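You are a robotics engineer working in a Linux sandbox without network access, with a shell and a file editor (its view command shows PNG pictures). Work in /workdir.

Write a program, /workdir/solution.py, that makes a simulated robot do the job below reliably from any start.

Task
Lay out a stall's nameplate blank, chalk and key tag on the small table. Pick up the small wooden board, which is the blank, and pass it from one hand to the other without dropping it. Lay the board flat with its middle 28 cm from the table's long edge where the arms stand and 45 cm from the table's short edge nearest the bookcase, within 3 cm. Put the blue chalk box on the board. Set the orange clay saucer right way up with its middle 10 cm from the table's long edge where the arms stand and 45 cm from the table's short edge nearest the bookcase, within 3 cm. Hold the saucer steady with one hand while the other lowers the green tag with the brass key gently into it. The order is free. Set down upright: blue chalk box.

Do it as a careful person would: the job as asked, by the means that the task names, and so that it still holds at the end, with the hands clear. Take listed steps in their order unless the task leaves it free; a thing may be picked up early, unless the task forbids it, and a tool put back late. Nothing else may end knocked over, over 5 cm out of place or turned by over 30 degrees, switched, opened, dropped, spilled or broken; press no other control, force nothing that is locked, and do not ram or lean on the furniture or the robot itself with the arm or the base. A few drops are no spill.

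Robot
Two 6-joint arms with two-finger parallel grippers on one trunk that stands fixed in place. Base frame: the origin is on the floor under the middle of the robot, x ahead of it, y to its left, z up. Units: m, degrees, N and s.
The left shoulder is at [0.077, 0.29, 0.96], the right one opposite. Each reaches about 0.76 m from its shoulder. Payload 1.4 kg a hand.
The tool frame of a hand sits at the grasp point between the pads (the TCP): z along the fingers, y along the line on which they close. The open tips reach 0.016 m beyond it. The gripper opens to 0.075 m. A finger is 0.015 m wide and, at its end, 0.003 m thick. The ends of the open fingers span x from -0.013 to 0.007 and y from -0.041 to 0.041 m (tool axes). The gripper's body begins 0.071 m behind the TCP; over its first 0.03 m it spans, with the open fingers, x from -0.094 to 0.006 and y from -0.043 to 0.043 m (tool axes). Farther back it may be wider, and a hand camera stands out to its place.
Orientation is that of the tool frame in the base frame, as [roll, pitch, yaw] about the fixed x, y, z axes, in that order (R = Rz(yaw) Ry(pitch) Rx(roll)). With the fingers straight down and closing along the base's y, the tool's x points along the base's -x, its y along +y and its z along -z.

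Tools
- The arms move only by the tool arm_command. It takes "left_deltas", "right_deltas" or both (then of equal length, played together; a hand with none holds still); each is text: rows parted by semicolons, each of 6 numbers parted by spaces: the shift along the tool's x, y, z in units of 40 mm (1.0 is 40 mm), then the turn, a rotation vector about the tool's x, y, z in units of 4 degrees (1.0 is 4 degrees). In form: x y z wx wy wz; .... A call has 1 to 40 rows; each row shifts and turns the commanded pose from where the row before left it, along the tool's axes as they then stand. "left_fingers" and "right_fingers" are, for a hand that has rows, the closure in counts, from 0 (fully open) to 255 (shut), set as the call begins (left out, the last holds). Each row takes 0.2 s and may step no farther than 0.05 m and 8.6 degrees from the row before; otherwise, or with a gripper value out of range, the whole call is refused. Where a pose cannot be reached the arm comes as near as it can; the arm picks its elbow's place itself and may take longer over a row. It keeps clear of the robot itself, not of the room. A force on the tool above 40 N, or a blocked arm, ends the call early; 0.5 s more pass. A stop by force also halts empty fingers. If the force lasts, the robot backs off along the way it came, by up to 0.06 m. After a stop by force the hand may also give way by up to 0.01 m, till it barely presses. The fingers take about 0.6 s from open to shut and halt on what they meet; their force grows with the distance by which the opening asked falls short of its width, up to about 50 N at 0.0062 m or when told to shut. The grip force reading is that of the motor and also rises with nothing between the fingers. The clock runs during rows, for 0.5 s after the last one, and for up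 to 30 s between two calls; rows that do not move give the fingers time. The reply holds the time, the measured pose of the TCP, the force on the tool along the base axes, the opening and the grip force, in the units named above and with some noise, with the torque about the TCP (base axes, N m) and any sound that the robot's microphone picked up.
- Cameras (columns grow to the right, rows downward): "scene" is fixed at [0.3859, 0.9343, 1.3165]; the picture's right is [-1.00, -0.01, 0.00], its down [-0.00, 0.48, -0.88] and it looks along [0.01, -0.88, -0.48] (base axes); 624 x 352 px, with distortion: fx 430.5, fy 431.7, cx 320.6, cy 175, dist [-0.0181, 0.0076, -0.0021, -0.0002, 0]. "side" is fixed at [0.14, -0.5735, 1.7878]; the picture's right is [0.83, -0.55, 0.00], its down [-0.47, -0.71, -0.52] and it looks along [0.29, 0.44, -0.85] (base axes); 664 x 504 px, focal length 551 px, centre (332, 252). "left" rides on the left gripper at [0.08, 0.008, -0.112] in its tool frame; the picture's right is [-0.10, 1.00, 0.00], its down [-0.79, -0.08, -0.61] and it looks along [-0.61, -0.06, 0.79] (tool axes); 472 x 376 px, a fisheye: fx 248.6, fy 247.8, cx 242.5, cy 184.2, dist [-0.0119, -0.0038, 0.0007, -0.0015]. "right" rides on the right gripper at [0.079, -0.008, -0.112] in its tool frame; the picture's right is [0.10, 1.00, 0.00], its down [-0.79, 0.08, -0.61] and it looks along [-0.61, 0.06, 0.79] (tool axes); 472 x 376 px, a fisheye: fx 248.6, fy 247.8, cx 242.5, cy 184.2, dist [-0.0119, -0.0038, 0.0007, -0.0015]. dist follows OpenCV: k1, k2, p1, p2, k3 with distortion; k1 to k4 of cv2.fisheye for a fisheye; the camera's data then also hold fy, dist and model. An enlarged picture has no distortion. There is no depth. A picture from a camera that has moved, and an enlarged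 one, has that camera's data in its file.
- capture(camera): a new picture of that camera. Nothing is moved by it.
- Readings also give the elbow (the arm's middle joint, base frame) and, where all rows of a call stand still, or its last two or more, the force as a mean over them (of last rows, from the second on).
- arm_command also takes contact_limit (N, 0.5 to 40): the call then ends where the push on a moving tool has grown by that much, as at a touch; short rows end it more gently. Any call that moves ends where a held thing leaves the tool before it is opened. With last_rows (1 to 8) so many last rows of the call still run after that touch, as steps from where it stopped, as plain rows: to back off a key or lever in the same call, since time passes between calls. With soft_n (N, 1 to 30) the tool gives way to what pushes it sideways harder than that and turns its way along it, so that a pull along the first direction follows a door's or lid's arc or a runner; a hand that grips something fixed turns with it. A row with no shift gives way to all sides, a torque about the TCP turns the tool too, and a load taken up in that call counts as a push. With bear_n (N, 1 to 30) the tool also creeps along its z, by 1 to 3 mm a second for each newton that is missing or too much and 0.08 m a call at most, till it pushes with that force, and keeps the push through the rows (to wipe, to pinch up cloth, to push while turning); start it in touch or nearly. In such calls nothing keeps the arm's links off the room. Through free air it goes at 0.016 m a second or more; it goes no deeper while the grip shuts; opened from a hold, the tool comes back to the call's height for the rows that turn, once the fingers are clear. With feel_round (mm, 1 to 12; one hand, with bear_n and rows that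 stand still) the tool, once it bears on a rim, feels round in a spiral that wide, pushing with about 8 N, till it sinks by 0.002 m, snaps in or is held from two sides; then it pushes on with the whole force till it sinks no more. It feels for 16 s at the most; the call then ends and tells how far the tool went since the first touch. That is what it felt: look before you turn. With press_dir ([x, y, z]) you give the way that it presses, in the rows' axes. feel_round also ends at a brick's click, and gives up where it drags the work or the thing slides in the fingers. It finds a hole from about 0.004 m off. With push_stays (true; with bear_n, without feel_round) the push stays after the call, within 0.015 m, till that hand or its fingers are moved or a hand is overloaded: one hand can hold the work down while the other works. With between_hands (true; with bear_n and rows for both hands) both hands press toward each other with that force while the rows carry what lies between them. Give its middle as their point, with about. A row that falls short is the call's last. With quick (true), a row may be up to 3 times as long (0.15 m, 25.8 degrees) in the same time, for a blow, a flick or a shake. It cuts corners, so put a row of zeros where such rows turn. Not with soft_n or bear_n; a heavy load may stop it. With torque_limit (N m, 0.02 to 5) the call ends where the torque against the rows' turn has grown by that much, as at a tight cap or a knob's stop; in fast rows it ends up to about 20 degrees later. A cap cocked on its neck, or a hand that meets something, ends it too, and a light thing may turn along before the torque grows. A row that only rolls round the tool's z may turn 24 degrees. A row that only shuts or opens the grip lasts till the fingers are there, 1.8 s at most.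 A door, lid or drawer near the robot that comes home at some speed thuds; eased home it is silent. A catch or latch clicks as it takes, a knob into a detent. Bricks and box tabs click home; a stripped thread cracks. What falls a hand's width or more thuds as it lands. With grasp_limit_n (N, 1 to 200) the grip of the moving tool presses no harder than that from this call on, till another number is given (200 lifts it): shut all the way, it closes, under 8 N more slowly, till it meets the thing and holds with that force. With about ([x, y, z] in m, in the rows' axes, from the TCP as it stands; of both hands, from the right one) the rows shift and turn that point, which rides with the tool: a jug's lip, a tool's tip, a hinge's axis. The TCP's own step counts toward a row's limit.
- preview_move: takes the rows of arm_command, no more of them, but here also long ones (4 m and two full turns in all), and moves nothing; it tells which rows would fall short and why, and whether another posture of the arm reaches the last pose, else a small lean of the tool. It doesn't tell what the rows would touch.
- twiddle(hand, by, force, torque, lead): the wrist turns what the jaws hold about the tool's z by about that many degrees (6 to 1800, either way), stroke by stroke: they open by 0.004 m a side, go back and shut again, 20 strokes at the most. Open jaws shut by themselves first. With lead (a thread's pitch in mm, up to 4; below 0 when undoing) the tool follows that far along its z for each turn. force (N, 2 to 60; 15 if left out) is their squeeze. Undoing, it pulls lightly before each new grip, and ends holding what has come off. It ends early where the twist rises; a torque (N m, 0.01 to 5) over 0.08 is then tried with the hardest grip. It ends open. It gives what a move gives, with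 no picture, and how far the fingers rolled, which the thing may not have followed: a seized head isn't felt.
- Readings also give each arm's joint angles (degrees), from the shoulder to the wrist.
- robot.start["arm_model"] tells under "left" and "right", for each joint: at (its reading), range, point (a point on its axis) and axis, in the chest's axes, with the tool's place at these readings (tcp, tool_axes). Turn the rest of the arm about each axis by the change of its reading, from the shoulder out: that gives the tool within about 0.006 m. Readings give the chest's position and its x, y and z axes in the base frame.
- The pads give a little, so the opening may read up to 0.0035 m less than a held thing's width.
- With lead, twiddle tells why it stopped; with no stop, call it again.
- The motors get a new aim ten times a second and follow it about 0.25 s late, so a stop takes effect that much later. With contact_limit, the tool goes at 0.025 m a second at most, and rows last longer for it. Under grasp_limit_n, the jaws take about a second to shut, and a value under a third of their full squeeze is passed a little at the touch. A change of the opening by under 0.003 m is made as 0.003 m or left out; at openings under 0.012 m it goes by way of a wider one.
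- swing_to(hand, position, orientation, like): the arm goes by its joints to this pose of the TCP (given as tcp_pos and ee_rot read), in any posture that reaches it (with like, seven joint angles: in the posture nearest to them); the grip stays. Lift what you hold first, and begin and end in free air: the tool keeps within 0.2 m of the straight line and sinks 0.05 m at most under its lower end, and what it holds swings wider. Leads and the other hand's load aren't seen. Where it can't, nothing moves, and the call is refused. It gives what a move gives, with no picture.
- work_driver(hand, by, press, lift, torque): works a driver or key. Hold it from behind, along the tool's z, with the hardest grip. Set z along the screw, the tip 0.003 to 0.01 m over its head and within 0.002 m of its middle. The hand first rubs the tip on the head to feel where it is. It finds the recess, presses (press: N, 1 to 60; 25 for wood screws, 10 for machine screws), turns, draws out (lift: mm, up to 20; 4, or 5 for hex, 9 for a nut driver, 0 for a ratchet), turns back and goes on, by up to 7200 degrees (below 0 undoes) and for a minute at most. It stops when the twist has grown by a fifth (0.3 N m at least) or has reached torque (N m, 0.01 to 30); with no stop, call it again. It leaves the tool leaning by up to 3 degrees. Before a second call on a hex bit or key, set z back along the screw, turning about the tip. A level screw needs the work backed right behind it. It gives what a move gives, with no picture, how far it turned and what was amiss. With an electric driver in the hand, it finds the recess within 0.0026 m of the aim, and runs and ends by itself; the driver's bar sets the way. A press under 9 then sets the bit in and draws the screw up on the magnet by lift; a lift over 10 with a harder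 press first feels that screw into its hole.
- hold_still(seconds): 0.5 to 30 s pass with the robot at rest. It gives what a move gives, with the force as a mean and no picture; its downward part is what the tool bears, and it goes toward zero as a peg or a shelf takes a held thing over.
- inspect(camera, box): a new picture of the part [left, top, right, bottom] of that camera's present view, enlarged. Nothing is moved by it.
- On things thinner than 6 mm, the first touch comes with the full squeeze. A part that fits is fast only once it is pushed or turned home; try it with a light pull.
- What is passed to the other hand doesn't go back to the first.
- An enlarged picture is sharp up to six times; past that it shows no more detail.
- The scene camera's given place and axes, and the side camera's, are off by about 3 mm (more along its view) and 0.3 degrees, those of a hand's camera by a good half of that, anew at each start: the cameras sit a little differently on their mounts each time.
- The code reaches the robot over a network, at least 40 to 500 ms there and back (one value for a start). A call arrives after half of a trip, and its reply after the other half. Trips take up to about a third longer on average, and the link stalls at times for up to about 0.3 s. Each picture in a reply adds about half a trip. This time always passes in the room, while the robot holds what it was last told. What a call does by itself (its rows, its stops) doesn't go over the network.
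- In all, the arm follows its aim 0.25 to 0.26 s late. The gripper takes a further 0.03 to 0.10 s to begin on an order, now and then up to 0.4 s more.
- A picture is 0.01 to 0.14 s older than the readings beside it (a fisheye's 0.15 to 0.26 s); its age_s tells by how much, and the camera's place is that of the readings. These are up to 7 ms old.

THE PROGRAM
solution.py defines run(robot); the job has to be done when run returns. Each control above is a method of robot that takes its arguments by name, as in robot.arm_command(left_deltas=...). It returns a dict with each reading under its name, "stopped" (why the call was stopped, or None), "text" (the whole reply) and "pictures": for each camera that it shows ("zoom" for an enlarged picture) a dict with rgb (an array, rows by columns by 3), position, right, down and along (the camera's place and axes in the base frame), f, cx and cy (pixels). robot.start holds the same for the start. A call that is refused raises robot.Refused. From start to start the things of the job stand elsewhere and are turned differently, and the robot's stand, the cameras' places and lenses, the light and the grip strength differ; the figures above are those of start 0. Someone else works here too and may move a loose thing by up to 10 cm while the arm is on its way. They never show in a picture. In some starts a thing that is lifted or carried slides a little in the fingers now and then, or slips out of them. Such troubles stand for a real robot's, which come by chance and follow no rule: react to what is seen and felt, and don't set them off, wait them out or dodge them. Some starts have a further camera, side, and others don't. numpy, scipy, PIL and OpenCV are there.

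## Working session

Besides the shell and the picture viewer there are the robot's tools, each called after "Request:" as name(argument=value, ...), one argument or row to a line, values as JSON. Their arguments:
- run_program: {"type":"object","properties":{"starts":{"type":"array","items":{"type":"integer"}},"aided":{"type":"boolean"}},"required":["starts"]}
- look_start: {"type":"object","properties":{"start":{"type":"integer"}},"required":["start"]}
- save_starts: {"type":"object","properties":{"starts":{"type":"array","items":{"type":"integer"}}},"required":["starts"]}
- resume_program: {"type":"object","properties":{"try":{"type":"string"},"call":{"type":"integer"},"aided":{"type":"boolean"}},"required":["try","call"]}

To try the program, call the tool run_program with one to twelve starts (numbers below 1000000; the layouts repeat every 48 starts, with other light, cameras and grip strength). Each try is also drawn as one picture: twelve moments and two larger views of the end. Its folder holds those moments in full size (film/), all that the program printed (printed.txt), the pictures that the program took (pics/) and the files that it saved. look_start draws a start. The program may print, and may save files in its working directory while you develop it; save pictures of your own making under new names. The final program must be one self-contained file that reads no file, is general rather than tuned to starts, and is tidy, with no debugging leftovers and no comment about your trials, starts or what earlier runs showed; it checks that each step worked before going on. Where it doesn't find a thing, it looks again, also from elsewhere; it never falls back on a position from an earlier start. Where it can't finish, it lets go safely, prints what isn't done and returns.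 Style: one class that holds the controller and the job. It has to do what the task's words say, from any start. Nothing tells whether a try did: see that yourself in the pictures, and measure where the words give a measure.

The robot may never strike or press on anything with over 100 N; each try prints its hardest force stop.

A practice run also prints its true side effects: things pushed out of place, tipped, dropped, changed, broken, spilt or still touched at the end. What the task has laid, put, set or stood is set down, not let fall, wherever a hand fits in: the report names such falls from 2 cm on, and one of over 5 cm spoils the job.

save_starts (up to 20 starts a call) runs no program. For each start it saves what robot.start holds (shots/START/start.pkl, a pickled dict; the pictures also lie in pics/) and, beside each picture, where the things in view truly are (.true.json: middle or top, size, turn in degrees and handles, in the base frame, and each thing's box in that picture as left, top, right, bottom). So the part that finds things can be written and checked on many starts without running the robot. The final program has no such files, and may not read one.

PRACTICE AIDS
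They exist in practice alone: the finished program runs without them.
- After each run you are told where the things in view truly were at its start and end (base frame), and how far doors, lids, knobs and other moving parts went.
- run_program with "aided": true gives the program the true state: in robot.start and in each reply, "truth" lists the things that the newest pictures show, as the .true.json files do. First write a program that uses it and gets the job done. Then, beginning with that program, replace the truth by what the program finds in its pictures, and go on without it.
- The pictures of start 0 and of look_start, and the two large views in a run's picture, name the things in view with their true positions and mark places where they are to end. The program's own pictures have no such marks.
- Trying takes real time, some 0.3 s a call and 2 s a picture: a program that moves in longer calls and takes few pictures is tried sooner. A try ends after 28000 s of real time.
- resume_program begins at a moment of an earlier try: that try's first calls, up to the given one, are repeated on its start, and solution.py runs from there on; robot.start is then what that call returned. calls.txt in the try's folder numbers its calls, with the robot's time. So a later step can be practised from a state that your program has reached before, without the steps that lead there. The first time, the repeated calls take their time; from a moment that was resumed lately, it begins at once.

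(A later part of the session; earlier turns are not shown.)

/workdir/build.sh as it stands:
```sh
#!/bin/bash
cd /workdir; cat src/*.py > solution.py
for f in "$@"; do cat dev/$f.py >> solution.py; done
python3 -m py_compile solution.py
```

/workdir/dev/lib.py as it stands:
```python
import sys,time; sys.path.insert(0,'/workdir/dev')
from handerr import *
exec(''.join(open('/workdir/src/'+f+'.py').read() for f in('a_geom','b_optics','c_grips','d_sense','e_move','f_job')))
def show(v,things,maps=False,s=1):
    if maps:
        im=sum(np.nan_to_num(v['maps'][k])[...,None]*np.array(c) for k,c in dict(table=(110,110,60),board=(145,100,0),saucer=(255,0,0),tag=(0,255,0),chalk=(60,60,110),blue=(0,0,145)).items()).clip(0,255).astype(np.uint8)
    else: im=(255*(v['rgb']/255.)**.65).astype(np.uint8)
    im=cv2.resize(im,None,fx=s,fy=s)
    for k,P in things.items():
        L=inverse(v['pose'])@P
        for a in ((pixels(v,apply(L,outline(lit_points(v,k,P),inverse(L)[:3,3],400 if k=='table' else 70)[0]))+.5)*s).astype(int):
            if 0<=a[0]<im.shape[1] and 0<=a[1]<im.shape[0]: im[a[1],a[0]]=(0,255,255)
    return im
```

```bash
cd /workdir && sed -n 1330,1651p solution.py
```

```text
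                i, j = np.unravel_index(pair, apart.shape)
                if total[i, j].min() >= best[0]:
                    break
                spots = np.argsort(total[i, j])[:6]
                first, second = meetings[spots] @ firsts[ones[i]], meetings[spots] @ ways[twos[j]]
                giving, taking = self.joints_for(giver, first)[0], self.joints_for(taker, second)[0]
                gap = np.minimum(self.clearance(giver, giving, OPEN, None, ("board",), self.balls(taker, taking, OPEN)),
                                 self.clearance(taker, taking, OPEN, None, ("board",), self.balls(giver, giving, OPEN)))
                cost = total[i, j, spots] + np.where(gap > 0.01, 2 * ramp(gap, 0.035, 0.01), np.inf)
                if cost.min() < best[0]:
                    best = (cost.min(), giver, firsts[ones[i]], meetings[spots[cost.argmin()]], ways[twos[j]])
        return best

    def plan_tag(self, skip):
        """The cheapest (cost, hand, tag's grip, tag's target, saucer's pose, steadying grip)."""
        turned = self.pose("saucer") @ turn(2, np.arange(24) * 15 * DEG)
        targets = turned @ shift(-0.014, 0.01, SAUCER_FLOOR + (TAG[2] - SAUCER_HEIGHT) / 2)
        ways, awkward = grips("saucer")
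        awkward[norm((ways - seated("saucer", ways))[:, :3, 1]) > 0.01] = np.inf
        best = (np.inf,)
        for hand in [self.holder("tag")] if self.holder("tag") else HANDS:
            helper = OTHER[hand]
            alone = self.plan_carry("tag", targets, 0, skip, "saucer", [hand], None, best[0])[0]
            tools = turned[:, None] @ ways
            steady = self.take_cost(helper, "saucer", tools, (*skip, "tag"), self.balls(hand, self.REST[hand]), awkward)
            for index in np.argsort(steady, axis=None)[:60]:
                i, j = np.unravel_index(index, steady.shape)
                if steady[i, j] + alone >= best[0] - 0.3:
                    break
                arm = self.balls(helper, self.joints_for(helper, tools[i, j])[0], 0.005)
                plan = self.plan_carry("tag", targets, steady[i, j], skip, "saucer", [hand], arm, best[0])
                if plan[0] < best[0]:
                    best = (plan[0], hand, plan[3], plan[4], turned[i], ways[j])
        return best

    # ---- The job ----

    def carry(self, kind, plan, onto=None):
        """Carry out a plan of plan_carry."""
        _, hand, source, grip, target = plan
        self.rest(OTHER[hand])
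        if not self.holder(kind):
            self.things[kind] = source
            self.pick_up(hand, kind, grip)
        self.set_down(hand, target, onto)

    def put_aside(self, kind):
        """Take a thing to a free spot away from the goals and from the board; tells if there was a way.

        A fallen chalk box is set on an edge there, so far over that it sinks onto its next face toward upright.
        """
        holder, roll = self.holder(kind), 0.0
        if kind == "chalk":
            up = -self.held[holder][1][2] if holder else self.pose(kind)[2]
            quarters = round(np.arctan2(up[1], up[2]) / (np.pi / 2))
            roll = (90 * quarters - 64 * np.sign(quarters)) * DEG
        x, y, yaw = grid(np.arange(-0.23, 0.2, 0.05), np.arange(-0.37, 0.38, 0.053), np.arange(8) * np.pi / 4)
        spots = self.things["table"] @ shift(x, y) @ turn(2, yaw) @ rolled(kind, roll)
        busy = [self.goal("board"), self.goal("saucer"), self.things.get("board", self.goal("board"))]
        away = np.min([norm(spots[:, :2, 3] - pose[:2, 3]) for pose in busy], 0)
        room = self.room_at(kind, spots)
        above = shift(z=0.1) @ spots @ pinch(np.array([[0], [np.pi]]), 0)
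        penalty = np.min([self.reach_cost(hand, above) for hand in HANDS], (0, 1), initial=4)
        penalty = penalty + 6 * ramp(away, 0.3, 0.19) + 2 * ramp(room, 0.1, 0.03)
        penalty = np.where((room > 0.03) & (away > 0.19), penalty, np.inf)
        for limit in (3, np.inf):
            plan = self.plan_carry(kind, spots, penalty, limit=limit)
            if plan[0] < limit:
                break
        if np.isfinite(plan[0]):
            self.chalk_in_doubt |= roll != 0
            self.carry(kind, plan)
        return np.isfinite(plan[0])

    def unhindered(self, kind, planner, loose):
        """The planner's best plan for a thing; None if a thing had to be put aside first, for room or a new grip.

        Where nothing else helps, the least likely places of the mug's handle are taken to be free.
        """
        plan = planner(())
        loose = {name for name in loose if name in self.things}
        if plan[0] > 6 and loose:
            least = planner(loose)[0]
            costs = {name: planner(loose - {name})[0] for name in loose if least + 4 < plan[0]}
            in_the_way = [name for name in sorted(costs) if costs[name] >= min(least + 2, max(costs.values()))]
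            if any(self.put_aside(name) for name in in_the_way):
                return None
        if np.isfinite(plan[0]):
            return plan
        if kind != "board" and self.put_aside(kind):
            return None
        if len(self.handle_ways) < 8:
            raise RuntimeError(f"found no way to move the {kind}")
        self.handle_ways = self.handle_ways[:-2]
        return self.unhindered(kind, planner, loose)

    def pass_board(self):
        """Take the board off its stand and pass it to the other hand."""
        if not self.holder("board"):
            tools = self.pose("board") @ grips("board")[0]
            while (len(self.handle_ways) > 6
                   and np.isfinite([self.take_cost(hand, "board", tools, SMALL_THINGS) for hand in HANDS]).sum() < 3):
                self.handle_ways = self.handle_ways[:-1]
            plan = self.unhindered("board", self.plan_pass, SMALL_THINGS)
            if plan is None:
                return
            self.rest(OTHER[plan[1]])
            self.pick_up(plan[1], "board", plan[2])
        plan = self.plan_pass(())
        if np.isinf(plan[0]):
            raise RuntimeError("found no way to pass the board")
        _, giver, first, meeting, second = plan
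        taker = OTHER[giver]
        self.travel(giver, meeting @ first)
        self.look(giver, "board")
        self.close_on(taker, "board", second, self.SQUEEZE["board"])
        self.held = {taker: ("board", inverse(second))}
        self.passed = True
        self.let_go(giver, self.JAWS["board"])
        self.rest(giver)
        self.look(taker, "board")

    def lay_board(self):
        """Rest the board's far edge on the table, lower the near edge on a finger, and draw the finger out."""
        plan = self.unhindered("board", self.plan_laying, SMALL_THINGS)
        if plan is None:
            return
        _, hand, flat = plan
        self.travel(hand, shift(z=0.04) @ self.laying(flat, inverse(self.held[hand][1]))[0])
        self.look(hand, "board")
        touch, under, out = self.laying(flat, inverse(self.held[hand][1]))
        self.slide(hand, shift(z=0.008) @ touch)
        self.settle(hand, shift(z=0.008) @ touch)
        self.slide(hand, shift(z=-0.002) @ touch, 0.02)
        del self.held[hand]
        self.things["board"] = flat
        self.jaws(hand, self.LAYING_JAWS)
        self.trim[hand] = np.zeros(6)
        self.slide(hand, under, 0.03)
        self.slide(hand, out, 0.04)
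        self.slide(hand, shift(z=0.04) @ out)

    def push_board(self):
        """Slide the lying board to its goal under the lightly pressed tips of the open fingers."""
        plan = self.unhindered("board", self.plan_push, SMALL_THINGS)
        if plan is None:
            return
        _, hand, touch, after = plan
        self.rest(OTHER[hand])
        self.jaws(hand, self.JAWS["board"], rows=1)
        self.travel(hand, self.pose("board") @ touch @ self.STANDOFF)
        if not self.look(hand, "board"):
            raise RuntimeError("the board is not where it was")
        before, press = self.pose("board"), np.array([0, 0, -6.0])
        way = between(before, after)[:3]
        self.slide(hand, shift(z=0.006) @ before @ touch)
        self.settle(hand, shift(z=0.006) @ before @ touch)
        self.slide(hand, before @ touch, 0.02, press)
        self.things["board"] = after
        self.slide(hand, after @ touch, 0.03, press + 4 * way / max(norm(way), 0.01))
        self.slide(hand, self.tool(hand))
        self.slide(hand, shift(z=0.03) @ self.tool(hand))

    def plan_chalk(self, skip):
        x, y, yaw = grid([-0.03, 0, 0.03], [-0.02, 0, 0.02], np.arange(24) * 15 * DEG)
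        local = shift(x, y, (BOARD[2] + CHALK[2]) / 2) @ turn(2, yaw)
        margin = (BOARD[:2] / 2 - np.abs(apply(local, body_points("chalk"))[..., :2])).min((1, 2))
        penalty = np.where(margin > 0, 1.5 * ramp(margin, 0.035, 0) ** 2 + 8 * np.hypot(x, y), np.inf)
        return self.plan_carry("chalk", self.pose("board") @ local, penalty, skip, "board")

    def plan_saucer(self, skip):
        targets = self.goal("saucer") @ turn(2, np.arange(24) * 15 * DEG)
        penalty = np.where(self.room_at("saucer", targets, skip) > 0.002, 0, np.inf)
        return self.plan_carry("saucer", targets, penalty, skip)

    def examine_chalk(self):
        """Look down on a chalk box that may have tumbled, to tell which of its faces is up."""
        side, tilt, back = grid(np.arange(12) * 30 * DEG, np.arange(-48, 49, 12) * DEG, [0.09, 0.13])
        middle = self.pose("chalk")[:3, 3]
        tools = shift(*middle) @ pinch(side, tilt) @ shift(z=-back)
        cost = np.array([self.cost(hand, tools, self.width(hand), (), self.idle_balls(OTHER[hand]),
                                   10 * back + 20 * norm((tools @ self.mount[hand])[:, :2, 3] - middle[:2]))
                         for hand in HANDS])
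        if np.isfinite(cost.min()):
            arm, way = np.unravel_index(cost.argmin(), cost.shape)
            self.travel(HANDS[arm], tools[way])
            self.look(HANDS[arm])
            self.things["chalk"] = self.chalk_stance(self.latest)
        self.chalk_in_doubt = False

    def place_chalk(self):
        plan = self.unhindered("chalk", self.plan_chalk, ("tag", "saucer"))
        if plan:
            self.carry("chalk", plan, "board")

    def place_saucer(self):
        plan = self.unhindered("saucer", self.plan_saucer, ("tag", "chalk"))
        if plan:
            self.carry("saucer", plan)

    def place_tag(self):
        """One hand takes the tag; the other pinches the saucer's rim while key, ring and tag are laid into it."""
        self.tag_lowered = False
        plan = self.unhindered("tag", self.plan_tag, ())
        if plan is None:
            return
        if not self.holder("tag"):
            self.pick_up(plan[1], "tag", plan[2])
            fresh = self.plan_tag(())
            plan = fresh if np.isfinite(fresh[0]) else plan
        _, hand, _, target, saucer, steady = plan
        helper = OTHER[hand]
        self.things["saucer"] = saucer
        arriving = self.balls(helper, self.joints_for(helper, saucer @ steady @ shift(z=[0, -0.06]))[0]).reshape(-1, 4)
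        if ball_gap(self.balls(hand), arriving) < 0.08:
            self.travel(hand, self.REST[hand])
        self.close_on(helper, "saucer", steady, 12)
        self.set_down(hand, self.pose("saucer") @ inverse(saucer) @ target, "saucer")
        self.tag_lowered = self.grips_something(helper, "saucer")
        self.rest(hand)
        self.let_go(helper, self.JAWS["saucer"])

    def undone(self):
        """The parts of the job that the latest pictures do not show as done: (thing, step that does it, words)."""
        def offset(kind, origin):
            if origin is None or kind not in self.things or self.holder(kind):
                return np.full(3, np.inf)
            return np.abs((inverse(origin) @ self.things[kind])[:3, 3])

        upright = "chalk" in self.things and self.things["chalk"][2, 2] > 0.9
        checks = [
            (self.passed, "board", self.pass_board, "the board is not passed from hand to hand"),
            (norm(offset("board", self.goal("board"))) < 0.02, "board",
             self.lay_board if self.holder("board") else self.push_board, "the board does not lie in its place"),
            (not self.chalk_in_doubt or self.holder("chalk"), "chalk",
             self.examine_chalk, "the chalk box is not seen to be upright"),
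            (upright and (offset("chalk", self.things.get("board")) < [0.07, 0.04, 0.03]).all(), "chalk",
             self.place_chalk, "the chalk box does not stand on the board"),
            (norm(offset("saucer", self.goal("saucer"))) < (0.024 if self.tag_lowered else 0.016), "saucer",
             self.place_saucer, "the saucer does not stand in its place"),
            (self.tag_lowered and norm(offset("tag", self.things.get("saucer"))) < 0.04, "tag",
             self.place_tag, "the tag is not lowered into the saucer"),
        ]
        return [check[1:] for check in checks if not check[0]]

    def ready(self, kind):
        """Whether a thing can be dealt with now: it is found, and what is to carry it lies on the table."""
        carrier = {"chalk": "board", "tag": "saucer"}.get(kind, "table")
        return kind in self.things and carrier in self.things and self.things[carrier][2, 3] < TABLE_Z + 0.025

    def look_around(self):
        """Survey the table; while a thing is missing, look again with the hands in other places."""
        self.survey()
        for change in ([35, 0, 0, 0, 0, 0], [-35, 0, 0, 0, 0, 0], [0, 35, -40, -10, 0, 0], [0, -15, 10, -20, 0, 0]):
            if all(kind in self.things for kind in self.JAWS):
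                return
            for hand in self.free_hands()[::-1 if change[0] < 0 else 1]:
                self.attempt(self.travel, hand, self.REST[hand] + np.array(change) * DEG)
            self.survey()

    def attempt(self, step, *arguments):
        try:
            step(*arguments)
        except (RuntimeError, ValueError, LookupError, self.robot.Refused) as setback:
            print("Setback:", setback)
            return False
        return True

    def recover(self):
        """After a setback: see what the hands still hold, free the empty ones and bring them out of the way."""
        self.reading = self.robot.hold_still(seconds=1)
        self.attempt(self.check_holds)
        for hand in sorted(HANDS, key=lambda hand: -self.tool(hand)[2, 3]):
            if np.abs(self.joints(hand) - self.REST[hand]).max() < 8 * DEG:
                continue
            self.troubles[hand].append(self.joints(hand))
            if hand not in self.held:
                self.attempt(self.let_go, hand, self.width(hand) + 0.02 * (self.reading[hand + "_finger_force"] > 5))
                self.attempt(self.rest, hand)
            elif self.tool(hand)[2, 3] < TABLE_Z + 0.08:
                self.attempt(self.slide, hand, shift(z=0.05) @ self.tool(hand))
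            self.attempt(self.anchor, hand)

    def empty_hands(self):
        """Set down whatever is held."""
        for kind, _ in list(self.held.values()):
            if kind == "board":
                self.lay_board()
            elif not self.put_aside(kind):
                raise RuntimeError(f"found no room to put the {kind} down")

    def work(self):
        pictures = self.robot.start["pictures"]
        if not self.find_table(pictures):
            self.attempt(self.rest, *HANDS)
            pictures = {camera: self.robot.capture(camera=camera)["pictures"][camera] for camera in pictures}
            if not self.find_table(pictures):
                print("Not done: nothing, since the table was not found")
                return
        self.survey(pictures)
        tries = collections.Counter()
        for _ in range(30):
            if not self.attempt(self.rest, *HANDS):
                self.recover()
            self.attempt(self.look_around)
            steps = [(kind, step) for kind, step, _ in self.undone() if self.ready(kind) and tries[step] < 7]
            if not steps:
                break
            kind, step = steps[0]
            tries[step] += 1
            if not self.attempt(step if self.holder(kind) or not self.held else self.empty_hands):
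                self.recover()
        for _ in range(3):
            if not self.attempt(self.empty_hands):
                self.recover()
        self.attempt(self.rest, *HANDS)
        for _, _, words in self.undone():
            print("Not done:", words)


def run(robot):
    StallRobot(robot).work()
```

Request:
run_program(
  starts=[2172,2173,2174,2176,2177,2178,2181,2182,2183,2184,2185,2188],
  aided=false,
)

```text
start 2172: the program ran to its end; ended at 255 s after 155 calls; force stops 0; side effects: none; picture: runs/026_start2172/film.png
truly, at the start (base frame, m): small wooden board middle [0.608, -0.16, 0.84], turned -180.0 degrees; side table top top [0.52, 0.0, 0.74], turned 90.0 degrees; blue chalk box middle [0.346, -0.117, 0.758], turned 105.0 degrees; clay saucer middle [0.676, 0.093, 0.754], turned -97.0 degrees; green key fob middle [0.448, 0.266, 0.748], turned -113.0 degrees; key ring middle [0.462, 0.302, 0.743], turned to 1.9 degrees (shut -100.0, open 100.0); brass key middle [0.456, 0.321, 0.742], turned to 1.1 degrees (shut -125.0, open 45.0); mug middle [0.608, -0.178, 0.787], turned -90.0 degrees
truly, at the end (base frame, m): small wooden board middle [0.49, -0.008, 0.745], turned 90.0 degrees; side table top top [0.52, 0.0, 0.74], turned 90.0 degrees; blue chalk box middle [0.49, -0.008, 0.769], turned -75.0 degrees; clay saucer middle [0.314, -0.011, 0.754], turned 169.0 degrees; green key fob middle [0.332, -0.007, 0.753], turned 61.0 degrees; key ring middle [0.314, -0.04, 0.748], turned to 2.0 degrees (shut -100.0, open 100.0); brass key middle [0.294, -0.033, 0.747], turned to -123.5 degrees (shut -125.0, open 45.0)
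truly, parts that move: key ring turns from -100 (shut) to 100 (open) degrees: 1.9 at the start, -100 to 2 on the way, 2 at the end; brass key turns from -125 (shut) to 45 (open) degrees: 1.1 at the start, -123.5 to 1.7 on the way, -123.5 at the end

start 2173: the program ran to its end; ended at 277 s after 157 calls; force stops 0; side effects: none; picture: runs/026_start2173/film.png
truly, at the start (base frame, m): small wooden board middle [0.455, -0.16, 0.84], turned -180.0 degrees; side table top top [0.57, 0.0, 0.74], turned 90.0 degrees; blue chalk box middle [0.279, -0.247, 0.758], turned 95.0 degrees; clay saucer middle [0.432, 0.223, 0.754], turned -173.0 degrees; green key fob middle [0.279, 0.227, 0.748], turned -5.0 degrees; mug middle [0.455, -0.178, 0.787], turned -90.0 degrees
truly, at the end (base frame, m): small wooden board middle [0.542, 0.001, 0.745], turned 90.0 degrees; side table top top [0.57, 0.0, 0.74], turned 90.0 degrees; blue chalk box middle [0.544, -0.003, 0.769], turned 105.0 degrees; clay saucer middle [0.363, 0.003, 0.754], turned 173.0 degrees; green key fob middle [0.378, 0.003, 0.753], turned 45.0 degrees; mug middle [0.455, -0.178, 0.787], turned -90.0 degrees
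truly, parts that move: key ring turns from -100 (shut) to 100 (open) degrees: -84.6 at the start, -100 to 2 on the way, 2 at the end; brass key turns from -125 (shut) to 45 (open) degrees: -42.9 at the start, -125 to -37.3 on the way, -125 at the end

start 2174: the program ran to its end; ended at 168 s after 182 calls; force stops 0; side effects: board is still touched; board doesn't lie flat; picture: runs/026_start2174/film.png
truly, at the start (base frame, m): small wooden board middle [0.61, -0.11, 0.84], turned -180.0 degrees; side table top top [0.57, 0.05, 0.74], turned 90.0 degrees; blue chalk box middle [0.336, 0.007, 0.758], turned -126.0 degrees; clay saucer middle [0.71, 0.242, 0.754], turned -103.0 degrees; green key fob middle [0.442, 0.173, 0.748], turned 164.0 degrees; brass key middle [0.497, 0.171, 0.742], turned to 1.1 degrees (shut -125.0, open 45.0)
truly, at the end (base frame, m): small wooden board middle [0.538, 0.093, 0.818], turned -93.0 degrees; side table top top [0.57, 0.05, 0.74], turned 90.0 degrees; blue chalk box middle [0.336, 0.007, 0.758], turned -126.0 degrees; clay saucer middle [0.71, 0.242, 0.754], turned -103.0 degrees; green key fob middle [0.425, 0.106, 0.748], turned -130.0 degrees; key ring middle [0.449, 0.136, 0.743], turned to 2.0 degrees (shut -100.0, open 100.0); brass key middle [0.435, 0.15, 0.742], turned to 45.0 degrees (shut -125.0, open 45.0); mug middle [0.61, -0.128, 0.787], turned -90.0 degrees
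truly, parts that move: brass key turns from -125 (shut) to 45 (open) degrees: 1.1 at the start, -5.3 to 45 on the way, 45 at the end; key ring turns from -100 (shut) to 100 (open) degrees: 1.9 at the start, 1.9 to 2 on the way, 2 at the end
Setback: the tag is not where it was
Setback: found no way to move the board
Setback: found no way to move the board
Setback: found no way to move the board
Setback: found no way to move the board
Setback: found no way to move the board
Setback: found no way to move the board
Setback: found no way to move the board
Setback: found no way to move the board
Setback: found no way to move the board
Setback: found no way to move the board
Setback: found no way to move the board
Setback: found no way to move the board
Setback: found no way to move the board
Setback: found no way to move the board
Setback: found no way to move the board
Setback: found no way to move the board
Setback: found no way to move the board
Setback: found no way to move the board
Setback: found no way to move the board
Setback: found no way to move the board
Setback: found no way to move the board
Setback: found no way to move the board
Setback: found no way to move the board
Setback: found no way to move the board
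Not done: the board does not lie in its place
Not done: the chalk box does not stand on the board
Not done: the saucer does not stand in its place
Not done: the tag is not lowered into the saucer

start 2176: the program ran to its end; ended at 247 s after 163 calls; force stops 0; side effects: none; picture: runs/026_start2176/film.png
truly, at the start (base frame, m): small wooden board middle [0.624, -0.16, 0.84], turned -180.0 degrees; side table top top [0.57, 0.0, 0.74], turned 90.0 degrees; blue chalk box middle [0.33, -0.211, 0.758], turned -96.0 degrees; clay saucer middle [0.68, 0.174, 0.754], turned -175.0 degrees; green key fob middle [0.509, 0.254, 0.748], turned -54.0 degrees; brass key middle [0.466, 0.289, 0.742], turned to 1.1 degrees (shut -125.0, open 45.0); key ring middle [0.486, 0.285, 0.743], turned to 1.9 degrees (shut -100.0, open 100.0)
truly, at the end (base frame, m): small wooden board middle [0.538, -0.012, 0.745], turned 105.0 degrees; side table top top [0.57, 0.0, 0.74], turned 90.0 degrees; blue chalk box middle [0.538, -0.009, 0.769], turned -60.0 degrees; clay saucer middle [0.363, -0.005, 0.754], turned 97.0 degrees; green key fob middle [0.379, -0.004, 0.753], turned 51.0 degrees
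truly, parts that move: brass key turns from -125 (shut) to 45 (open) degrees: 1.1 at the start, -125 to 3.8 on the way, -125 at the end; key ring turns from -100 (shut) to 100 (open) degrees: 1.9 at the start, -100 to 2 on the way, 2 at the end

start 2177: the program ran to its end; ended at 256 s after 181 calls; force stops 0; side effects: none; picture: runs/026_start2177/film.png
truly, at the start (base frame, m): small wooden board middle [0.598, -0.11, 0.84], turned -180.0 degrees; side table top top [0.52, 0.05, 0.74], turned 90.0 degrees; blue chalk box middle [0.453, -0.162, 0.758], turned 147.0 degrees; clay saucer middle [0.604, 0.32, 0.754], turned 8.0 degrees; green key fob middle [0.361, 0.263, 0.748], turned 28.0 degrees; key ring middle [0.328, 0.245, 0.743], turned to 1.9 degrees (shut -100.0, open 100.0); brass key middle [0.321, 0.226, 0.742], turned to 1.1 degrees (shut -125.0, open 45.0)
truly, at the end (base frame, m): small wooden board middle [0.489, 0.047, 0.745], turned 179.0 degrees; side table top top [0.52, 0.05, 0.74], turned 90.0 degrees; blue chalk box middle [0.491, 0.046, 0.769], turned 178.0 degrees; clay saucer middle [0.309, 0.05, 0.754], turned -65.0 degrees; green key fob middle [0.323, 0.053, 0.753], turned 61.0 degrees
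truly, parts that move: key ring turns from -100 (shut) to 100 (open) degrees: 1.9 at the start, -100 to 2 on the way, 2 at the end; brass key turns from -125 (shut) to 45 (open) degrees: 1.1 at the start, -125 to 1.4 on the way, -125 at the end
Setback: the chalk is not where it was

start 2178: the program ran to its end; ended at 267 s after 179 calls; force stops 0; side effects: none; picture: runs/026_start2178/film.png
truly, at the start (base frame, m): small wooden board middle [0.602, -0.16, 0.84], turned -180.0 degrees; side table top top [0.62, 0.0, 0.74], turned 90.0 degrees; blue chalk box middle [0.369, -0.094, 0.758], turned 20.0 degrees; clay saucer middle [0.659, 0.167, 0.754], turned 81.0 degrees; green key fob middle [0.387, 0.175, 0.748], turned 94.0 degrees; brass key middle [0.404, 0.122, 0.742], turned to 1.1 degrees (shut -125.0, open 45.0)
truly, at the end (base frame, m): small wooden board middle [0.591, -0.001, 0.745], turned -1.0 degrees; side table top top [0.62, 0.0, 0.74], turned 90.0 degrees; blue chalk box middle [0.591, 0.0, 0.769], turned 14.0 degrees; clay saucer middle [0.414, -0.007, 0.754], turned 48.0 degrees; green key fob middle [0.428, 0.0, 0.753], turned 78.0 degrees
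truly, parts that move: brass key turns from -125 (shut) to 45 (open) degrees: 1.1 at the start, -125 to 1.2 on the way, -125 at the end; key ring turns from -100 (shut) to 100 (open) degrees: 1.9 at the start, -100 to 2 on the way, 2 at the end
Setback: the chalk is not where it was

start 2181: the program ran to its end; ended at 274 s after 159 calls; force stops 0; side effects: none; picture: runs/026_start2181/film.png
truly, at the start (base frame, m): small wooden board middle [0.641, -0.16, 0.84], turned -180.0 degrees; side table top top [0.57, 0.0, 0.74], turned 90.0 degrees; blue chalk box middle [0.382, -0.163, 0.758], turned -168.0 degrees; clay saucer middle [0.564, 0.243, 0.754], turned -90.0 degrees; green key fob middle [0.439, 0.142, 0.748], turned -34.0 degrees; brass key middle [0.387, 0.16, 0.742], turned to 1.1 degrees (shut -125.0, open 45.0); key ring middle [0.407, 0.163, 0.743], turned to 1.9 degrees (shut -100.0, open 100.0)
truly, at the end (base frame, m): small wooden board middle [0.547, 0.0, 0.745], turned 90.0 degrees; side table top top [0.57, 0.0, 0.74], turned 90.0 degrees; blue chalk box middle [0.549, 0.002, 0.769], turned -119.0 degrees; clay saucer middle [0.364, -0.001, 0.754], turned -150.0 degrees; green key fob middle [0.379, -0.004, 0.753], turned 33.0 degrees; key ring middle [0.347, -0.025, 0.748], turned to 2.0 degrees (shut -100.0, open 100.0)
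truly, parts that move: brass key turns from -125 (shut) to 45 (open) degrees: 1.1 at the start, -125 to 1.8 on the way, -125 at the end; key ring turns from -100 (shut) to 100 (open) degrees: 1.9 at the start, -100 to 2 on the way, 2 at the end

start 2182: the program ran to its end; ended at 255 s after 170 calls; force stops 0; side effects: none; picture: runs/026_start2182/film.png
truly, at the start (base frame, m): small wooden board middle [0.413, -0.16, 0.84], turned -180.0 degrees; side table top top [0.52, 0.0, 0.74], turned 90.0 degrees; blue chalk box middle [0.284, -0.198, 0.758], turned -37.0 degrees; clay saucer middle [0.466, 0.145, 0.754], turned -100.0 degrees; green key fob middle [0.286, 0.235, 0.748], turned -93.0 degrees; key ring middle [0.288, 0.273, 0.743], turned to 1.9 degrees (shut -100.0, open 100.0); brass key middle [0.275, 0.289, 0.742], turned to 1.1 degrees (shut -125.0, open 45.0); mug middle [0.413, -0.178, 0.787], turned -90.0 degrees
truly, at the end (base frame, m): small wooden board middle [0.49, -0.006, 0.745], turned -180.0 degrees; side table top top [0.52, 0.0, 0.74], turned 90.0 degrees; blue chalk box middle [0.459, -0.002, 0.769], turned -46.0 degrees; clay saucer middle [0.314, -0.012, 0.754], turned -159.0 degrees; green key fob middle [0.33, -0.01, 0.753], turned 62.0 degrees; mug middle [0.413, -0.178, 0.787], turned -90.0 degrees; key ring middle [0.312, -0.044, 0.748], turned to 2.0 degrees (shut -100.0, open 100.0); brass key middle [0.292, -0.036, 0.747], turned to -125.0 degrees (shut -125.0, open 45.0)
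truly, parts that move: key ring turns from -100 (shut) to 100 (open) degrees: 1.9 at the start, -100 to 2 on the way, 2 at the end; brass key turns from -125 (shut) to 45 (open) degrees: 1.1 at the start, -125 to 1.3 on the way, -125 at the end
Setback: the saucer is not where it was

start 2183: the program ran to its end; ended at 327 s after 166 calls; force stops 0; side effects: none; picture: runs/026_start2183/film.png
truly, at the start (base frame, m): small wooden board middle [0.592, -0.21, 0.84], turned -180.0 degrees; side table top top [0.52, -0.05, 0.74], turned 90.0 degrees; blue chalk box middle [0.443, -0.313, 0.758], turned 60.0 degrees; clay saucer middle [0.694, -0.015, 0.754], turned 167.0 degrees; green key fob middle [0.366, 0.201, 0.748], turned 178.0 degrees; key ring middle [0.404, 0.2, 0.743], turned to 1.9 degrees (shut -100.0, open 100.0); brass key middle [0.42, 0.213, 0.742], turned to 1.1 degrees (shut -125.0, open 45.0); mug middle [0.592, -0.228, 0.787], turned -90.0 degrees
truly, at the end (base frame, m): small wooden board middle [0.49, -0.051, 0.745], turned 76.0 degrees; blue chalk box middle [0.49, -0.05, 0.769], turned 76.0 degrees; clay saucer middle [0.314, -0.054, 0.754], turned 106.0 degrees; green key fob middle [0.326, -0.04, 0.753], turned 94.0 degrees; brass key middle [0.31, -0.085, 0.747], turned to -117.3 degrees (shut -125.0, open 45.0); key ring middle [0.329, -0.078, 0.748], turned to 2.0 degrees (shut -100.0, open 100.0); mug middle [0.592, -0.228, 0.787], turned -90.0 degrees
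truly, parts that move: key ring turns from -100 (shut) to 100 (open) degrees: 1.9 at the start, -100 to 2 on the way, 2 at the end; brass key turns from -125 (shut) to 45 (open) degrees: 1.1 at the start, -117.3 to 44.8 on the way, -117.3 at the end
Setback: the tag is not where it was

start 2184: the program ran to its end; ended at 275 s after 158 calls; force stops 0; side effects: none; picture: runs/026_start2184/film.png
truly, at the start (base frame, m): small wooden board middle [0.587, -0.11, 0.84], turned -180.0 degrees; side table top top [0.52, 0.05, 0.74], turned 90.0 degrees; blue chalk box middle [0.383, -0.122, 0.758], turned 18.0 degrees; clay saucer middle [0.689, 0.295, 0.754], turned -98.0 degrees; green key fob middle [0.447, 0.256, 0.748], turned 134.0 degrees; key ring middle [0.474, 0.229, 0.743], turned to 1.9 degrees (shut -100.0, open 100.0); brass key middle [0.494, 0.227, 0.742], turned to 1.1 degrees (shut -125.0, open 45.0)
truly, at the end (base frame, m): small wooden board middle [0.486, 0.048, 0.745], turned 75.0 degrees; side table top top [0.52, 0.05, 0.74], turned 90.0 degrees; blue chalk box middle [0.487, 0.051, 0.769], turned 60.0 degrees; clay saucer middle [0.315, 0.047, 0.754], turned 122.0 degrees; green key fob middle [0.329, 0.056, 0.753], turned 92.0 degrees
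truly, parts that move: key ring turns from -100 (shut) to 100 (open) degrees: 1.9 at the start, -100 to 2.9 on the way, 2 at the end; brass key turns from -125 (shut) to 45 (open) degrees: 1.1 at the start, -124 to 1.2 on the way, -124 at the end

start 2185: the program ran to its end; ended at 293 s after 179 calls; force stops 0; side effects: none; picture: runs/026_start2185/film.png
truly, at the start (base frame, m): small wooden board middle [0.604, -0.21, 0.84], turned -180.0 degrees; side table top top [0.52, -0.05, 0.74], turned 90.0 degrees; blue chalk box middle [0.313, -0.241, 0.758], turned -97.0 degrees; clay saucer middle [0.623, 0.143, 0.754], turned 4.0 degrees; green key fob middle [0.469, 0.208, 0.748], turned -132.0 degrees; brass key middle [0.494, 0.257, 0.742], turned to 1.1 degrees (shut -125.0, open 45.0)
truly, at the end (base frame, m): small wooden board middle [0.491, -0.051, 0.745], turned 89.0 degrees; side table top top [0.52, -0.05, 0.74], turned 90.0 degrees; blue chalk box middle [0.491, -0.049, 0.769], turned -76.0 degrees; clay saucer middle [0.314, -0.049, 0.754], turned -54.0 degrees; green key fob middle [0.328, -0.046, 0.753], turned 65.0 degrees; key ring middle [0.312, -0.08, 0.748], turned to 2.0 degrees (shut -100.0, open 100.0); brass key middle [0.292, -0.074, 0.747], turned to -125.0 degrees (shut -125.0, open 45.0); mug middle [0.604, -0.228, 0.787], turned -90.0 degrees
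truly, parts that move: brass key turns from -125 (shut) to 45 (open) degrees: 1.1 at the start, -125 to 1.4 on the way, -125 at the end; key ring turns from -100 (shut) to 100 (open) degrees: 1.9 at the start, -100 to 2 on the way, 2 at the end
Setback: the chalk is not where it was

start 2188: the program ran to its end; ended at 248 s after 160 calls; force stops 0; side effects: none; picture: runs/026_start2188/film.png
truly, at the start (base frame, m): small wooden board middle [0.621, -0.21, 0.84], turned -180.0 degrees; side table top top [0.57, -0.05, 0.74], turned 90.0 degrees; blue chalk box middle [0.344, -0.196, 0.758], turned 75.0 degrees; clay saucer middle [0.582, 0.16, 0.754], turned -172.0 degrees; green key fob middle [0.373, 0.138, 0.748], turned 134.0 degrees; key ring middle [0.4, 0.111, 0.743], turned to 1.9 degrees (shut -100.0, open 100.0); brass key middle [0.421, 0.109, 0.742], turned to 1.1 degrees (shut -125.0, open 45.0)
truly, at the end (base frame, m): small wooden board middle [0.535, -0.052, 0.745], turned 61.0 degrees; side table top top [0.57, -0.05, 0.74], turned 90.0 degrees; blue chalk box middle [0.537, -0.049, 0.769], turned 61.0 degrees; clay saucer middle [0.361, -0.054, 0.754], turned 127.0 degrees; green key fob middle [0.377, -0.046, 0.753], turned 62.0 degrees; key ring middle [0.359, -0.08, 0.748], turned to 2.0 degrees (shut -100.0, open 100.0); brass key middle [0.34, -0.074, 0.747], turned to -120.0 degrees (shut -125.0, open 45.0)
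truly, parts that move: key ring turns from -100 (shut) to 100 (open) degrees: 1.9 at the start, -100 to 2.8 on the way, 2 at the end; brass key turns from -125 (shut) to 45 (open) degrees: 1.1 at the start, -120 to 1.4 on the way, -120 at the end
```

View /workdir/runs/026_start2174/film.png

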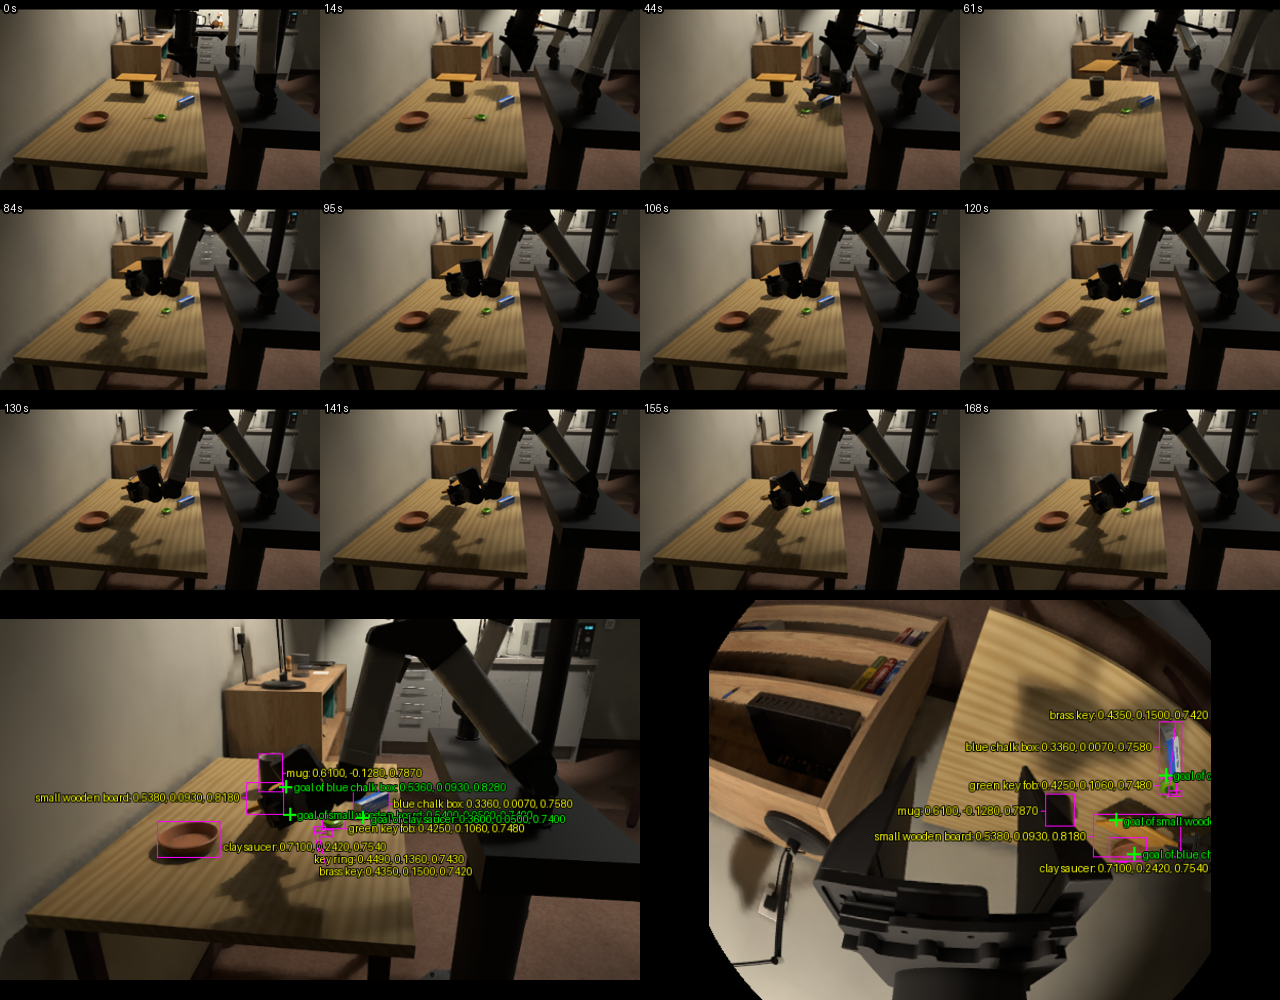

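```bash
cd /workdir/runs/026_start2174 && ls; cut -c1-150 calls.txt | awk 'NR<=95' | cut -c1-90; ls pics | wc -l; ls /workdir/dev; cat /workdir/dev/debug.py
```

```text
calls.txt
film
film.png
pics
printed.txt
solution.py
1 2.1 s inspect
2 2.2 s inspect
3 5.1 s arm_command
4 6.8 s arm_command
5 6.9 s capture
6 7.0 s capture
7 7.1 s capture
8 7.4 s capture
9 14.4 s arm_command
10 17.4 s arm_command
11 17.5 s capture
12 19.8 s arm_command
13 19.9 s capture
14 21.6 s hold_still
15 22.8 s arm_command
16 24.8 s arm_command
17 27.9 s arm_command
18 28.7 s swing_to
19 28.7 s capture
20 28.9 s capture
21 29.0 s capture
22 29.3 s capture
23 30.1 s inspect
24 30.2 s inspect
25 32.1 s arm_command
26 44.0 s arm_command
27 44.1 s capture
28 44.2 s inspect
29 44.3 s inspect
30 46.1 s arm_command
31 46.1 s capture
32 46.3 s inspect
33 46.4 s inspect
34 48.4 s arm_command
35 49.4 s arm_command
36 49.4 s capture
37 49.5 s inspect
38 49.7 s inspect
39 50.8 s arm_command
40 53.0 s arm_command
41 54.5 s arm_command
42 54.6 s capture
43 54.7 s inspect
44 54.9 s inspect
45 60.8 s arm_command
46 60.9 s capture
47 61.0 s inspect
48 61.1 s inspect
49 62.3 s arm_command
50 68.2 s arm_command
51 68.2 s capture
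52 68.3 s inspect
53 68.5 s inspect
54 70.0 s arm_command
55 70.1 s capture
56 70.2 s inspect
57 70.3 s inspect
58 72.2 s arm_command
59 72.2 s capture
60 72.3 s inspect
61 72.5 s inspect
62 74.9 s arm_command
63 76.5 s arm_command
64 78.5 s arm_command
65 84.4 s arm_command
66 84.5 s capture
67 84.6 s inspect
68 84.7 s inspect
69 84.9 s capture
70 85.0 s capture
71 85.2 s capture
72 87.5 s hold_still
73 88.3 s swing_to
74 88.4 s capture
75 88.5 s capture
76 88.6 s capture
77 91.0 s hold_still
78 91.7 s swing_to
79 91.8 s capture
80 91.9 s capture
81 92.0 s capture
82 94.4 s hold_still
83 95.2 s swing_to
84 95.2 s capture
85 95.3 s capture
86 95.4 s capture
87 97.8 s hold_still
88 98.6 s swing_to
89 98.6 s capture
90 98.8 s capture
91 98.9 s capture
92 101.2 s hold_still
93 102.0 s swing_to
94 102.1 s capture
95 102.2 s capture
222
all.txt
cam.py
col.py
collect.py
colplot.py
data.py
debug.py
ed.py
faces.py
fault.py
feas.py
fitw.py
guard.py
handerr.py
handerr2.py
handshow.py
hcollect.py
hd.py
hd2.py
herr.pkl
kin.py
lib.py
looks.py
looks0.py
lookshow.py
low.py
lowres.sh
lowtest.py
m.png
m2.png
mock.py
mock0.py
mont.py
noside.py
ovs.py
replay.py
replay0.py
resume.py
stance.py
stance0.py
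stance2.py
t1.py
t2.py
t3.py
t4.py
t5.py
t6.py
t7.py
t_anchor.py
track.py
vistest.py
vshow.py


# ===== development only =====
import time as _time, pickle as _pickle, signal as _signal, os as _os, threading as _th
np.set_printoptions(precision=1,suppress=True,linewidth=220)
_U=np.r_[[1000]*3,[1/DEG]*3]
_N={'side table top':'table','small wooden board':'board','blue chalk box':'chalk','clay saucer':'saucer','green key fob':'tag','mug':'mug'}
import builtins as _b
_LOG=None; _STATES=[]
def print(*a,**k):
    t=' '.join(str(x) for x in a)
    if _LOG: _LOG.write(t+'\n'); _LOG.flush()
    if not _LOG or t.startswith(('Setback','Not done','REFUSED','WATCH','real time','EVENT')): _b.print(t[:230] if _LOG else t)
class _Stop(BaseException): pass
class _Tap:
    def __init__(s,r): s.r=r; s.start=r.start; s.Refused=r.Refused; s.n=0; s.log=[]; s.t=0; s.truth={}; s.t0=_time.time(); s.note(r.start)
    def note(s,o):
        for t in o.get('truth') or []:
            if t['name'] in _N: s.truth[_N[t['name']]]=t
    def __getattr__(s,k):
        def f(**a):
            s.n+=1
            try: o=getattr(s.r,k)(**a)
            except s.Refused as e: print('REFUSED',k,e); raise
            s.t=o.get('time',s.t); s.note(o); s.log.append((k,a,o))
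            x={q:v for q,v in o.items() if q not in('text','time','pictures','truth','stops so far') and not q.startswith(('stopped in','left_','right_','chest','left joints','right joints')) and v is not None and str(v) not in ('','[]','False')}
            if x: print('EVENT #%d'%s.n,x)
            return o
        return f
def _p(T): return '%s yaw %.0f tilt %.0f'%((T[:3,3]*1000).round().astype(int),heading(T)/DEG,np.arccos(np.clip(T[2,2],-1,1))/DEG)
def _wrap(name,after):
    f=getattr(StallRobot,name)
    def g(s,*a,**k):
        if _time.time()-s.robot.t0>_LIMIT: raise _Stop()
        t=_time.time()
        if name in('look','survey') and _LOG: _STATES.append((name,s.robot.n,[x for x in a if isinstance(x,str)],_pickle.dumps({q:v for q,v in s.__dict__.items() if q not in('robot','latest','reading')}),{q:v for q,v in s.reading.items() if q!='pictures'}))
        if after is None: print('[#%d %.0fs]'%(s.robot.n,s.robot.t),name,*[x for x in a if isinstance(x,str)],flush=True)
        o=f(s,*a,**k)
        if after: after(s,o,_time.time()-t,*a,**k)
        return o
    setattr(StallRobot,name,g)
def _tr(s,k):
    t=s.robot.truth.get(k)
    return ' TRUE %s yaw %s tilt %s'%(t.get('centre',t.get('top')),t.get('yaw'),t.get('tilt')) if t else ''
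def _near(k,T):
    W=grips(k)[0]; return W[np.argmin(norm((T@W)[:,:3,3])/.05+norm((T@W-np.eye(4))[:,:3,:3].reshape(-1,9)))]
def _look(s,o,dt,hand,target=None,*a,**k):
    print('   #%d look'%s.robot.n,hand,target,o,'err',between(s.read_tool(hand),s.tool(hand))*_U,'w %.1f'%(s.width(hand)*1000),(_p(s.pose(target))+_tr(s,target)) if target in s.things else '',('inhand '+str(between(np.eye(4),s.held[hand][1]@_near(target,s.held[hand][1]))*_U)) if s.holder(target)==hand else '')
    if hasattr(s,'latest') and 'rgb' in s.latest: _save(s,s.latest)
def _save(s,v):
    im=(255*(v['rgb']/255.)**.7).astype(np.uint8)
    for k in s.things:
        L=inverse(v['pose'])@s.pose(k)
        for a in (pixels(v,apply(L,outline(lit_points(v,k,s.pose(k)),inverse(L)[:3,3],400 if k=='table' else 90)[0]))+.5).astype(int):
            if 0<=a[0]<im.shape[1] and 0<=a[1]<im.shape[0]: im[a[1],a[0]]=(0,255,255)
    cv2.putText(im,'#%d %s'%(s.robot.n,v['camera']),(5,im.shape[0]-8),0,.6,(255,255,0),2)
    if _LOG: cv2.imwrite('ov_%03d_%s.jpg'%(s.robot.n,v['camera']),im[...,::-1],[1,92])
def _survey(s,o,dt,*a,**k):
    print('   #%d survey %.0fs'%(s.robot.n,dt),'; '.join(k+' '+_p(s.pose(k))+_er(s,k) for k in s.things),'handle',len(s.handle_ways))
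    for v in o or []: _save(s,v)
def _er(s,k):
    t=s.robot.truth.get(k)
    return ' e%.0f'%(1000*norm(s.pose(k)[:3,3]-t.get('centre',t.get('top')))) if t else ''
def _plan(s,o,dt,*a,**k): print('   plan %.2f %s skip %s (%.1fs)'%(o[0],o[1] if len(o)>1 else '',a,dt))
def _settle(s,o,dt,hand,pose,*a,**k):
    e=between(pose,s.tool(hand))*_U
    if norm(e[:3])>3: print('   #%d settle left over'%s.robot.n,e,s.reading.get(hand+'_force'))
def _jaws(s,o,dt,hand,opening,*a,**k):
    if opening==0: print('   #%d shut'%s.robot.n,hand,s.width(hand),s.reading.get(hand+'_finger_force'),s.reading.get(hand+'_force'),(s.joints(hand)/DEG).round())
_LIMIT=1500
for _n in('pass_board','lay_board','place_chalk','place_saucer','place_tag','close_on','set_down','let_go','put_aside','recover','push_board','examine_chalk'):
    if hasattr(StallRobot,_n): _wrap(_n,None)
for _n in('plan_pass','plan_laying','plan_push','plan_chalk','plan_saucer','plan_tag'): _wrap(_n,_plan)
_wrap('chalk_stance',lambda s,o,dt,v:print('EVENT stance roll %.0f'%(np.arctan2(o[2,1],o[2,2])/DEG),_p(o),_tr(s,'chalk'))); _wrap('look',_look); _wrap('survey',_survey); _wrap('settle',_settle); _wrap('jaws',_jaws); _wrap('send',lambda *a,**k:0); _wrap('clearance',lambda *a,**k:0)
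def run(robot):
    global _LOG; _LOG=open('log.txt','w')
    dog=_th.Timer(_LIMIT+120,lambda:_os._exit(3)); dog.daemon=True; dog.start()
    tap=_Tap(robot)
    if _NOSIDE: tap.start=dict(tap.start,pictures={c:p for c,p in tap.start['pictures'].items() if c!='side'})
    try: _main(tap)
    except _Stop: print('WATCHDOG')
    finally:
        dog.cancel(); print('real time %.0f cpu %.0f'%(_time.time()-tap.t0,_time.process_time())); _pickle.dump((tap.start,tap.log),open('log.pkl','wb')); _pickle.dump(_STATES,open('states.pkl','wb'))
def _main(tap):
    s=StallRobot(tap); s.work()
    for v in s.close_ups((s.things['table']@shift(-.13))[:3,3],.12): cv2.imwrite('end_%s.jpg'%v['camera'],(255*(v['rgb'][...,::-1]/255.)**.7).astype(np.uint8))
_NOSIDE=False
```

```bash
cd /workdir && cp solution.py /tmp/solution_026.py && ./build.sh debug && cat dev/replay.py | head -60; cat dev/mock.py | head -120
```

```text
"""rebuild views of recorded surveys"""
from lib import *
import glob
def runs(pat):
    for d in sorted(glob.glob('/workdir/runs/'+pat)):
        S,L=pickle.load(open(d+'/log.pkl','rb')); yield d,S,L,pickle.load(open(d+'/states.pkl','rb'))
def bot(S,L,st,noside=False):
    class R:
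        start=S; n=st[1]
        def capture(s,camera):
            i=next(i for i in range(st[1]-1,len(L)) if L[i][0]=='capture' and L[i][1]['camera']==camera and (i>=st[1] or st[0]=='look' and L[i+1][0]!='capture')); return L[i][2]
        def inspect(s,camera,box):
            for i in range(st[1],min(st[1]+8,len(L))):
                if L[i][0]=='inspect' and L[i][1]['camera']==camera: return L[i][2]
            return {'pictures':{'zoom':s.capture(camera)['pictures'][camera]}}
    b=StallRobot(R()); b.__dict__.update(pickle.loads(st[3])); b.reading=st[4]
    if noside: b.fixed=['scene']
    return b
"""kinematic dry run: perfect arms, vision replaced by the believed state"""
import sys,time,signal,io,contextlib,os; sys.path[:0]=['/workdir','/workdir/dev']
from handerr import load,poses
import solution as S; from solution import *
os.chdir('/tmp')
class M:
    class Refused(Exception): pass
    def __init__(s,n):
        s.start,T=load(n); s.P=poses(T); s.r={k:v for k,v in s.start.items() if k not in('pictures','arm_model')}
        s.T={h:frame(Rotation.from_euler('xyz',s.r[h+'_ee_rot'],degrees=True).as_matrix(),s.r[h+'_tcp_pos']) for h in HANDS}
    def hold_still(s,**a): return s.r
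    swing_to=hold_still
    def arm_command(s,**a):
        s.r=dict(s.r)
        for h in HANDS:
            if h+'_deltas' not in a: continue
            for row in a[h+'_deltas'].split(';'):
                v=np.array(row.split(),float); assert norm(v[:3])<=1.25 and norm(v[3:])<=2.15,v
                s.T[h]=s.T[h]@nudged(np.eye(4),np.r_[v[:3]*.04,v[3:]*4*DEG]); s.r['time']+=.2
            s.r[h+'_tcp_pos']=s.T[h][:3,3]; s.r[h+'_ee_rot']=Rotation.from_matrix(s.T[h][:3,:3]).as_euler('xyz',degrees=True); s.r['time']+=.7
            if h+'_fingers' in a:
                w=OPEN*(1-a[h+'_fingers']/255)
                if w==0:
                    b=s.bot; k=min(('board','chalk','saucer','tag'),key=lambda k:solid_distance((s.T[h]@shift(z=.012))[:3,3],b.shapes(k,b.pose(k))[0])); w=dict(board=.01,chalk=.025+.01*(abs(s.T[h][:3,1]@b.pose('chalk')[:3,2])>.8),saucer=.004,tag=.04)[k]
                s.r[h+'_width']=w
        return s.r
def ft(s,p):
    m=s.robot.r; m.bot=s; s.things=dict(m.P); s.things['mug']=shift(z=-.053)@m.P['board']; s.handle_ways=heading(m.P['table'])+np.r_[17:23,15,16,23]*15*DEG
    if len(sys.argv)>3: exec(sys.argv[3])
    return True
def lk(s,*a,**k): s.latest={}; return True
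StallRobot.find_table=ft; StallRobot.look=lk; StallRobot.survey=StallRobot.develop=StallRobot.look_around=lambda *a,**k:None; StallRobot.key_side=lambda *a:1; StallRobot.chalk_stance=lambda s,v:s.levelled('chalk',s.pose('chalk'))
def boom(*a): raise TimeoutError
signal.signal(signal.SIGALRM,boom)
for n in eval(sys.argv[1]):
    t=time.time(); signal.alarm(200); o=io.StringIO(); tap=S._Tap(M(n))
    try:
        with contextlib.redirect_stdout(o): StallRobot(tap).work()
    except Exception: import traceback; o.write('Crash '+traceback.format_exc()[-700:].replace('\n','|'))
    L=o.getvalue().split('\n')
    if sys.argv[2]=='v': print(o.getvalue())
    print(n,'rss',__import__('resource').getrusage(0).ru_maxrss//1024,'calls',tap.n,'%.0fs cpu %.0f'%(tap.t,time.time()-t),' '.join(l.split()[1]+l.split()[2][0] if l.startswith('   plan') else 'PARK-'+l.split()[-1] for l in L if l.startswith('   plan') or 'put_aside' in l)[:150],sorted({l for l in L if l.startswith(('Setback','Not done','Crash'))}) or '',flush=True)
```

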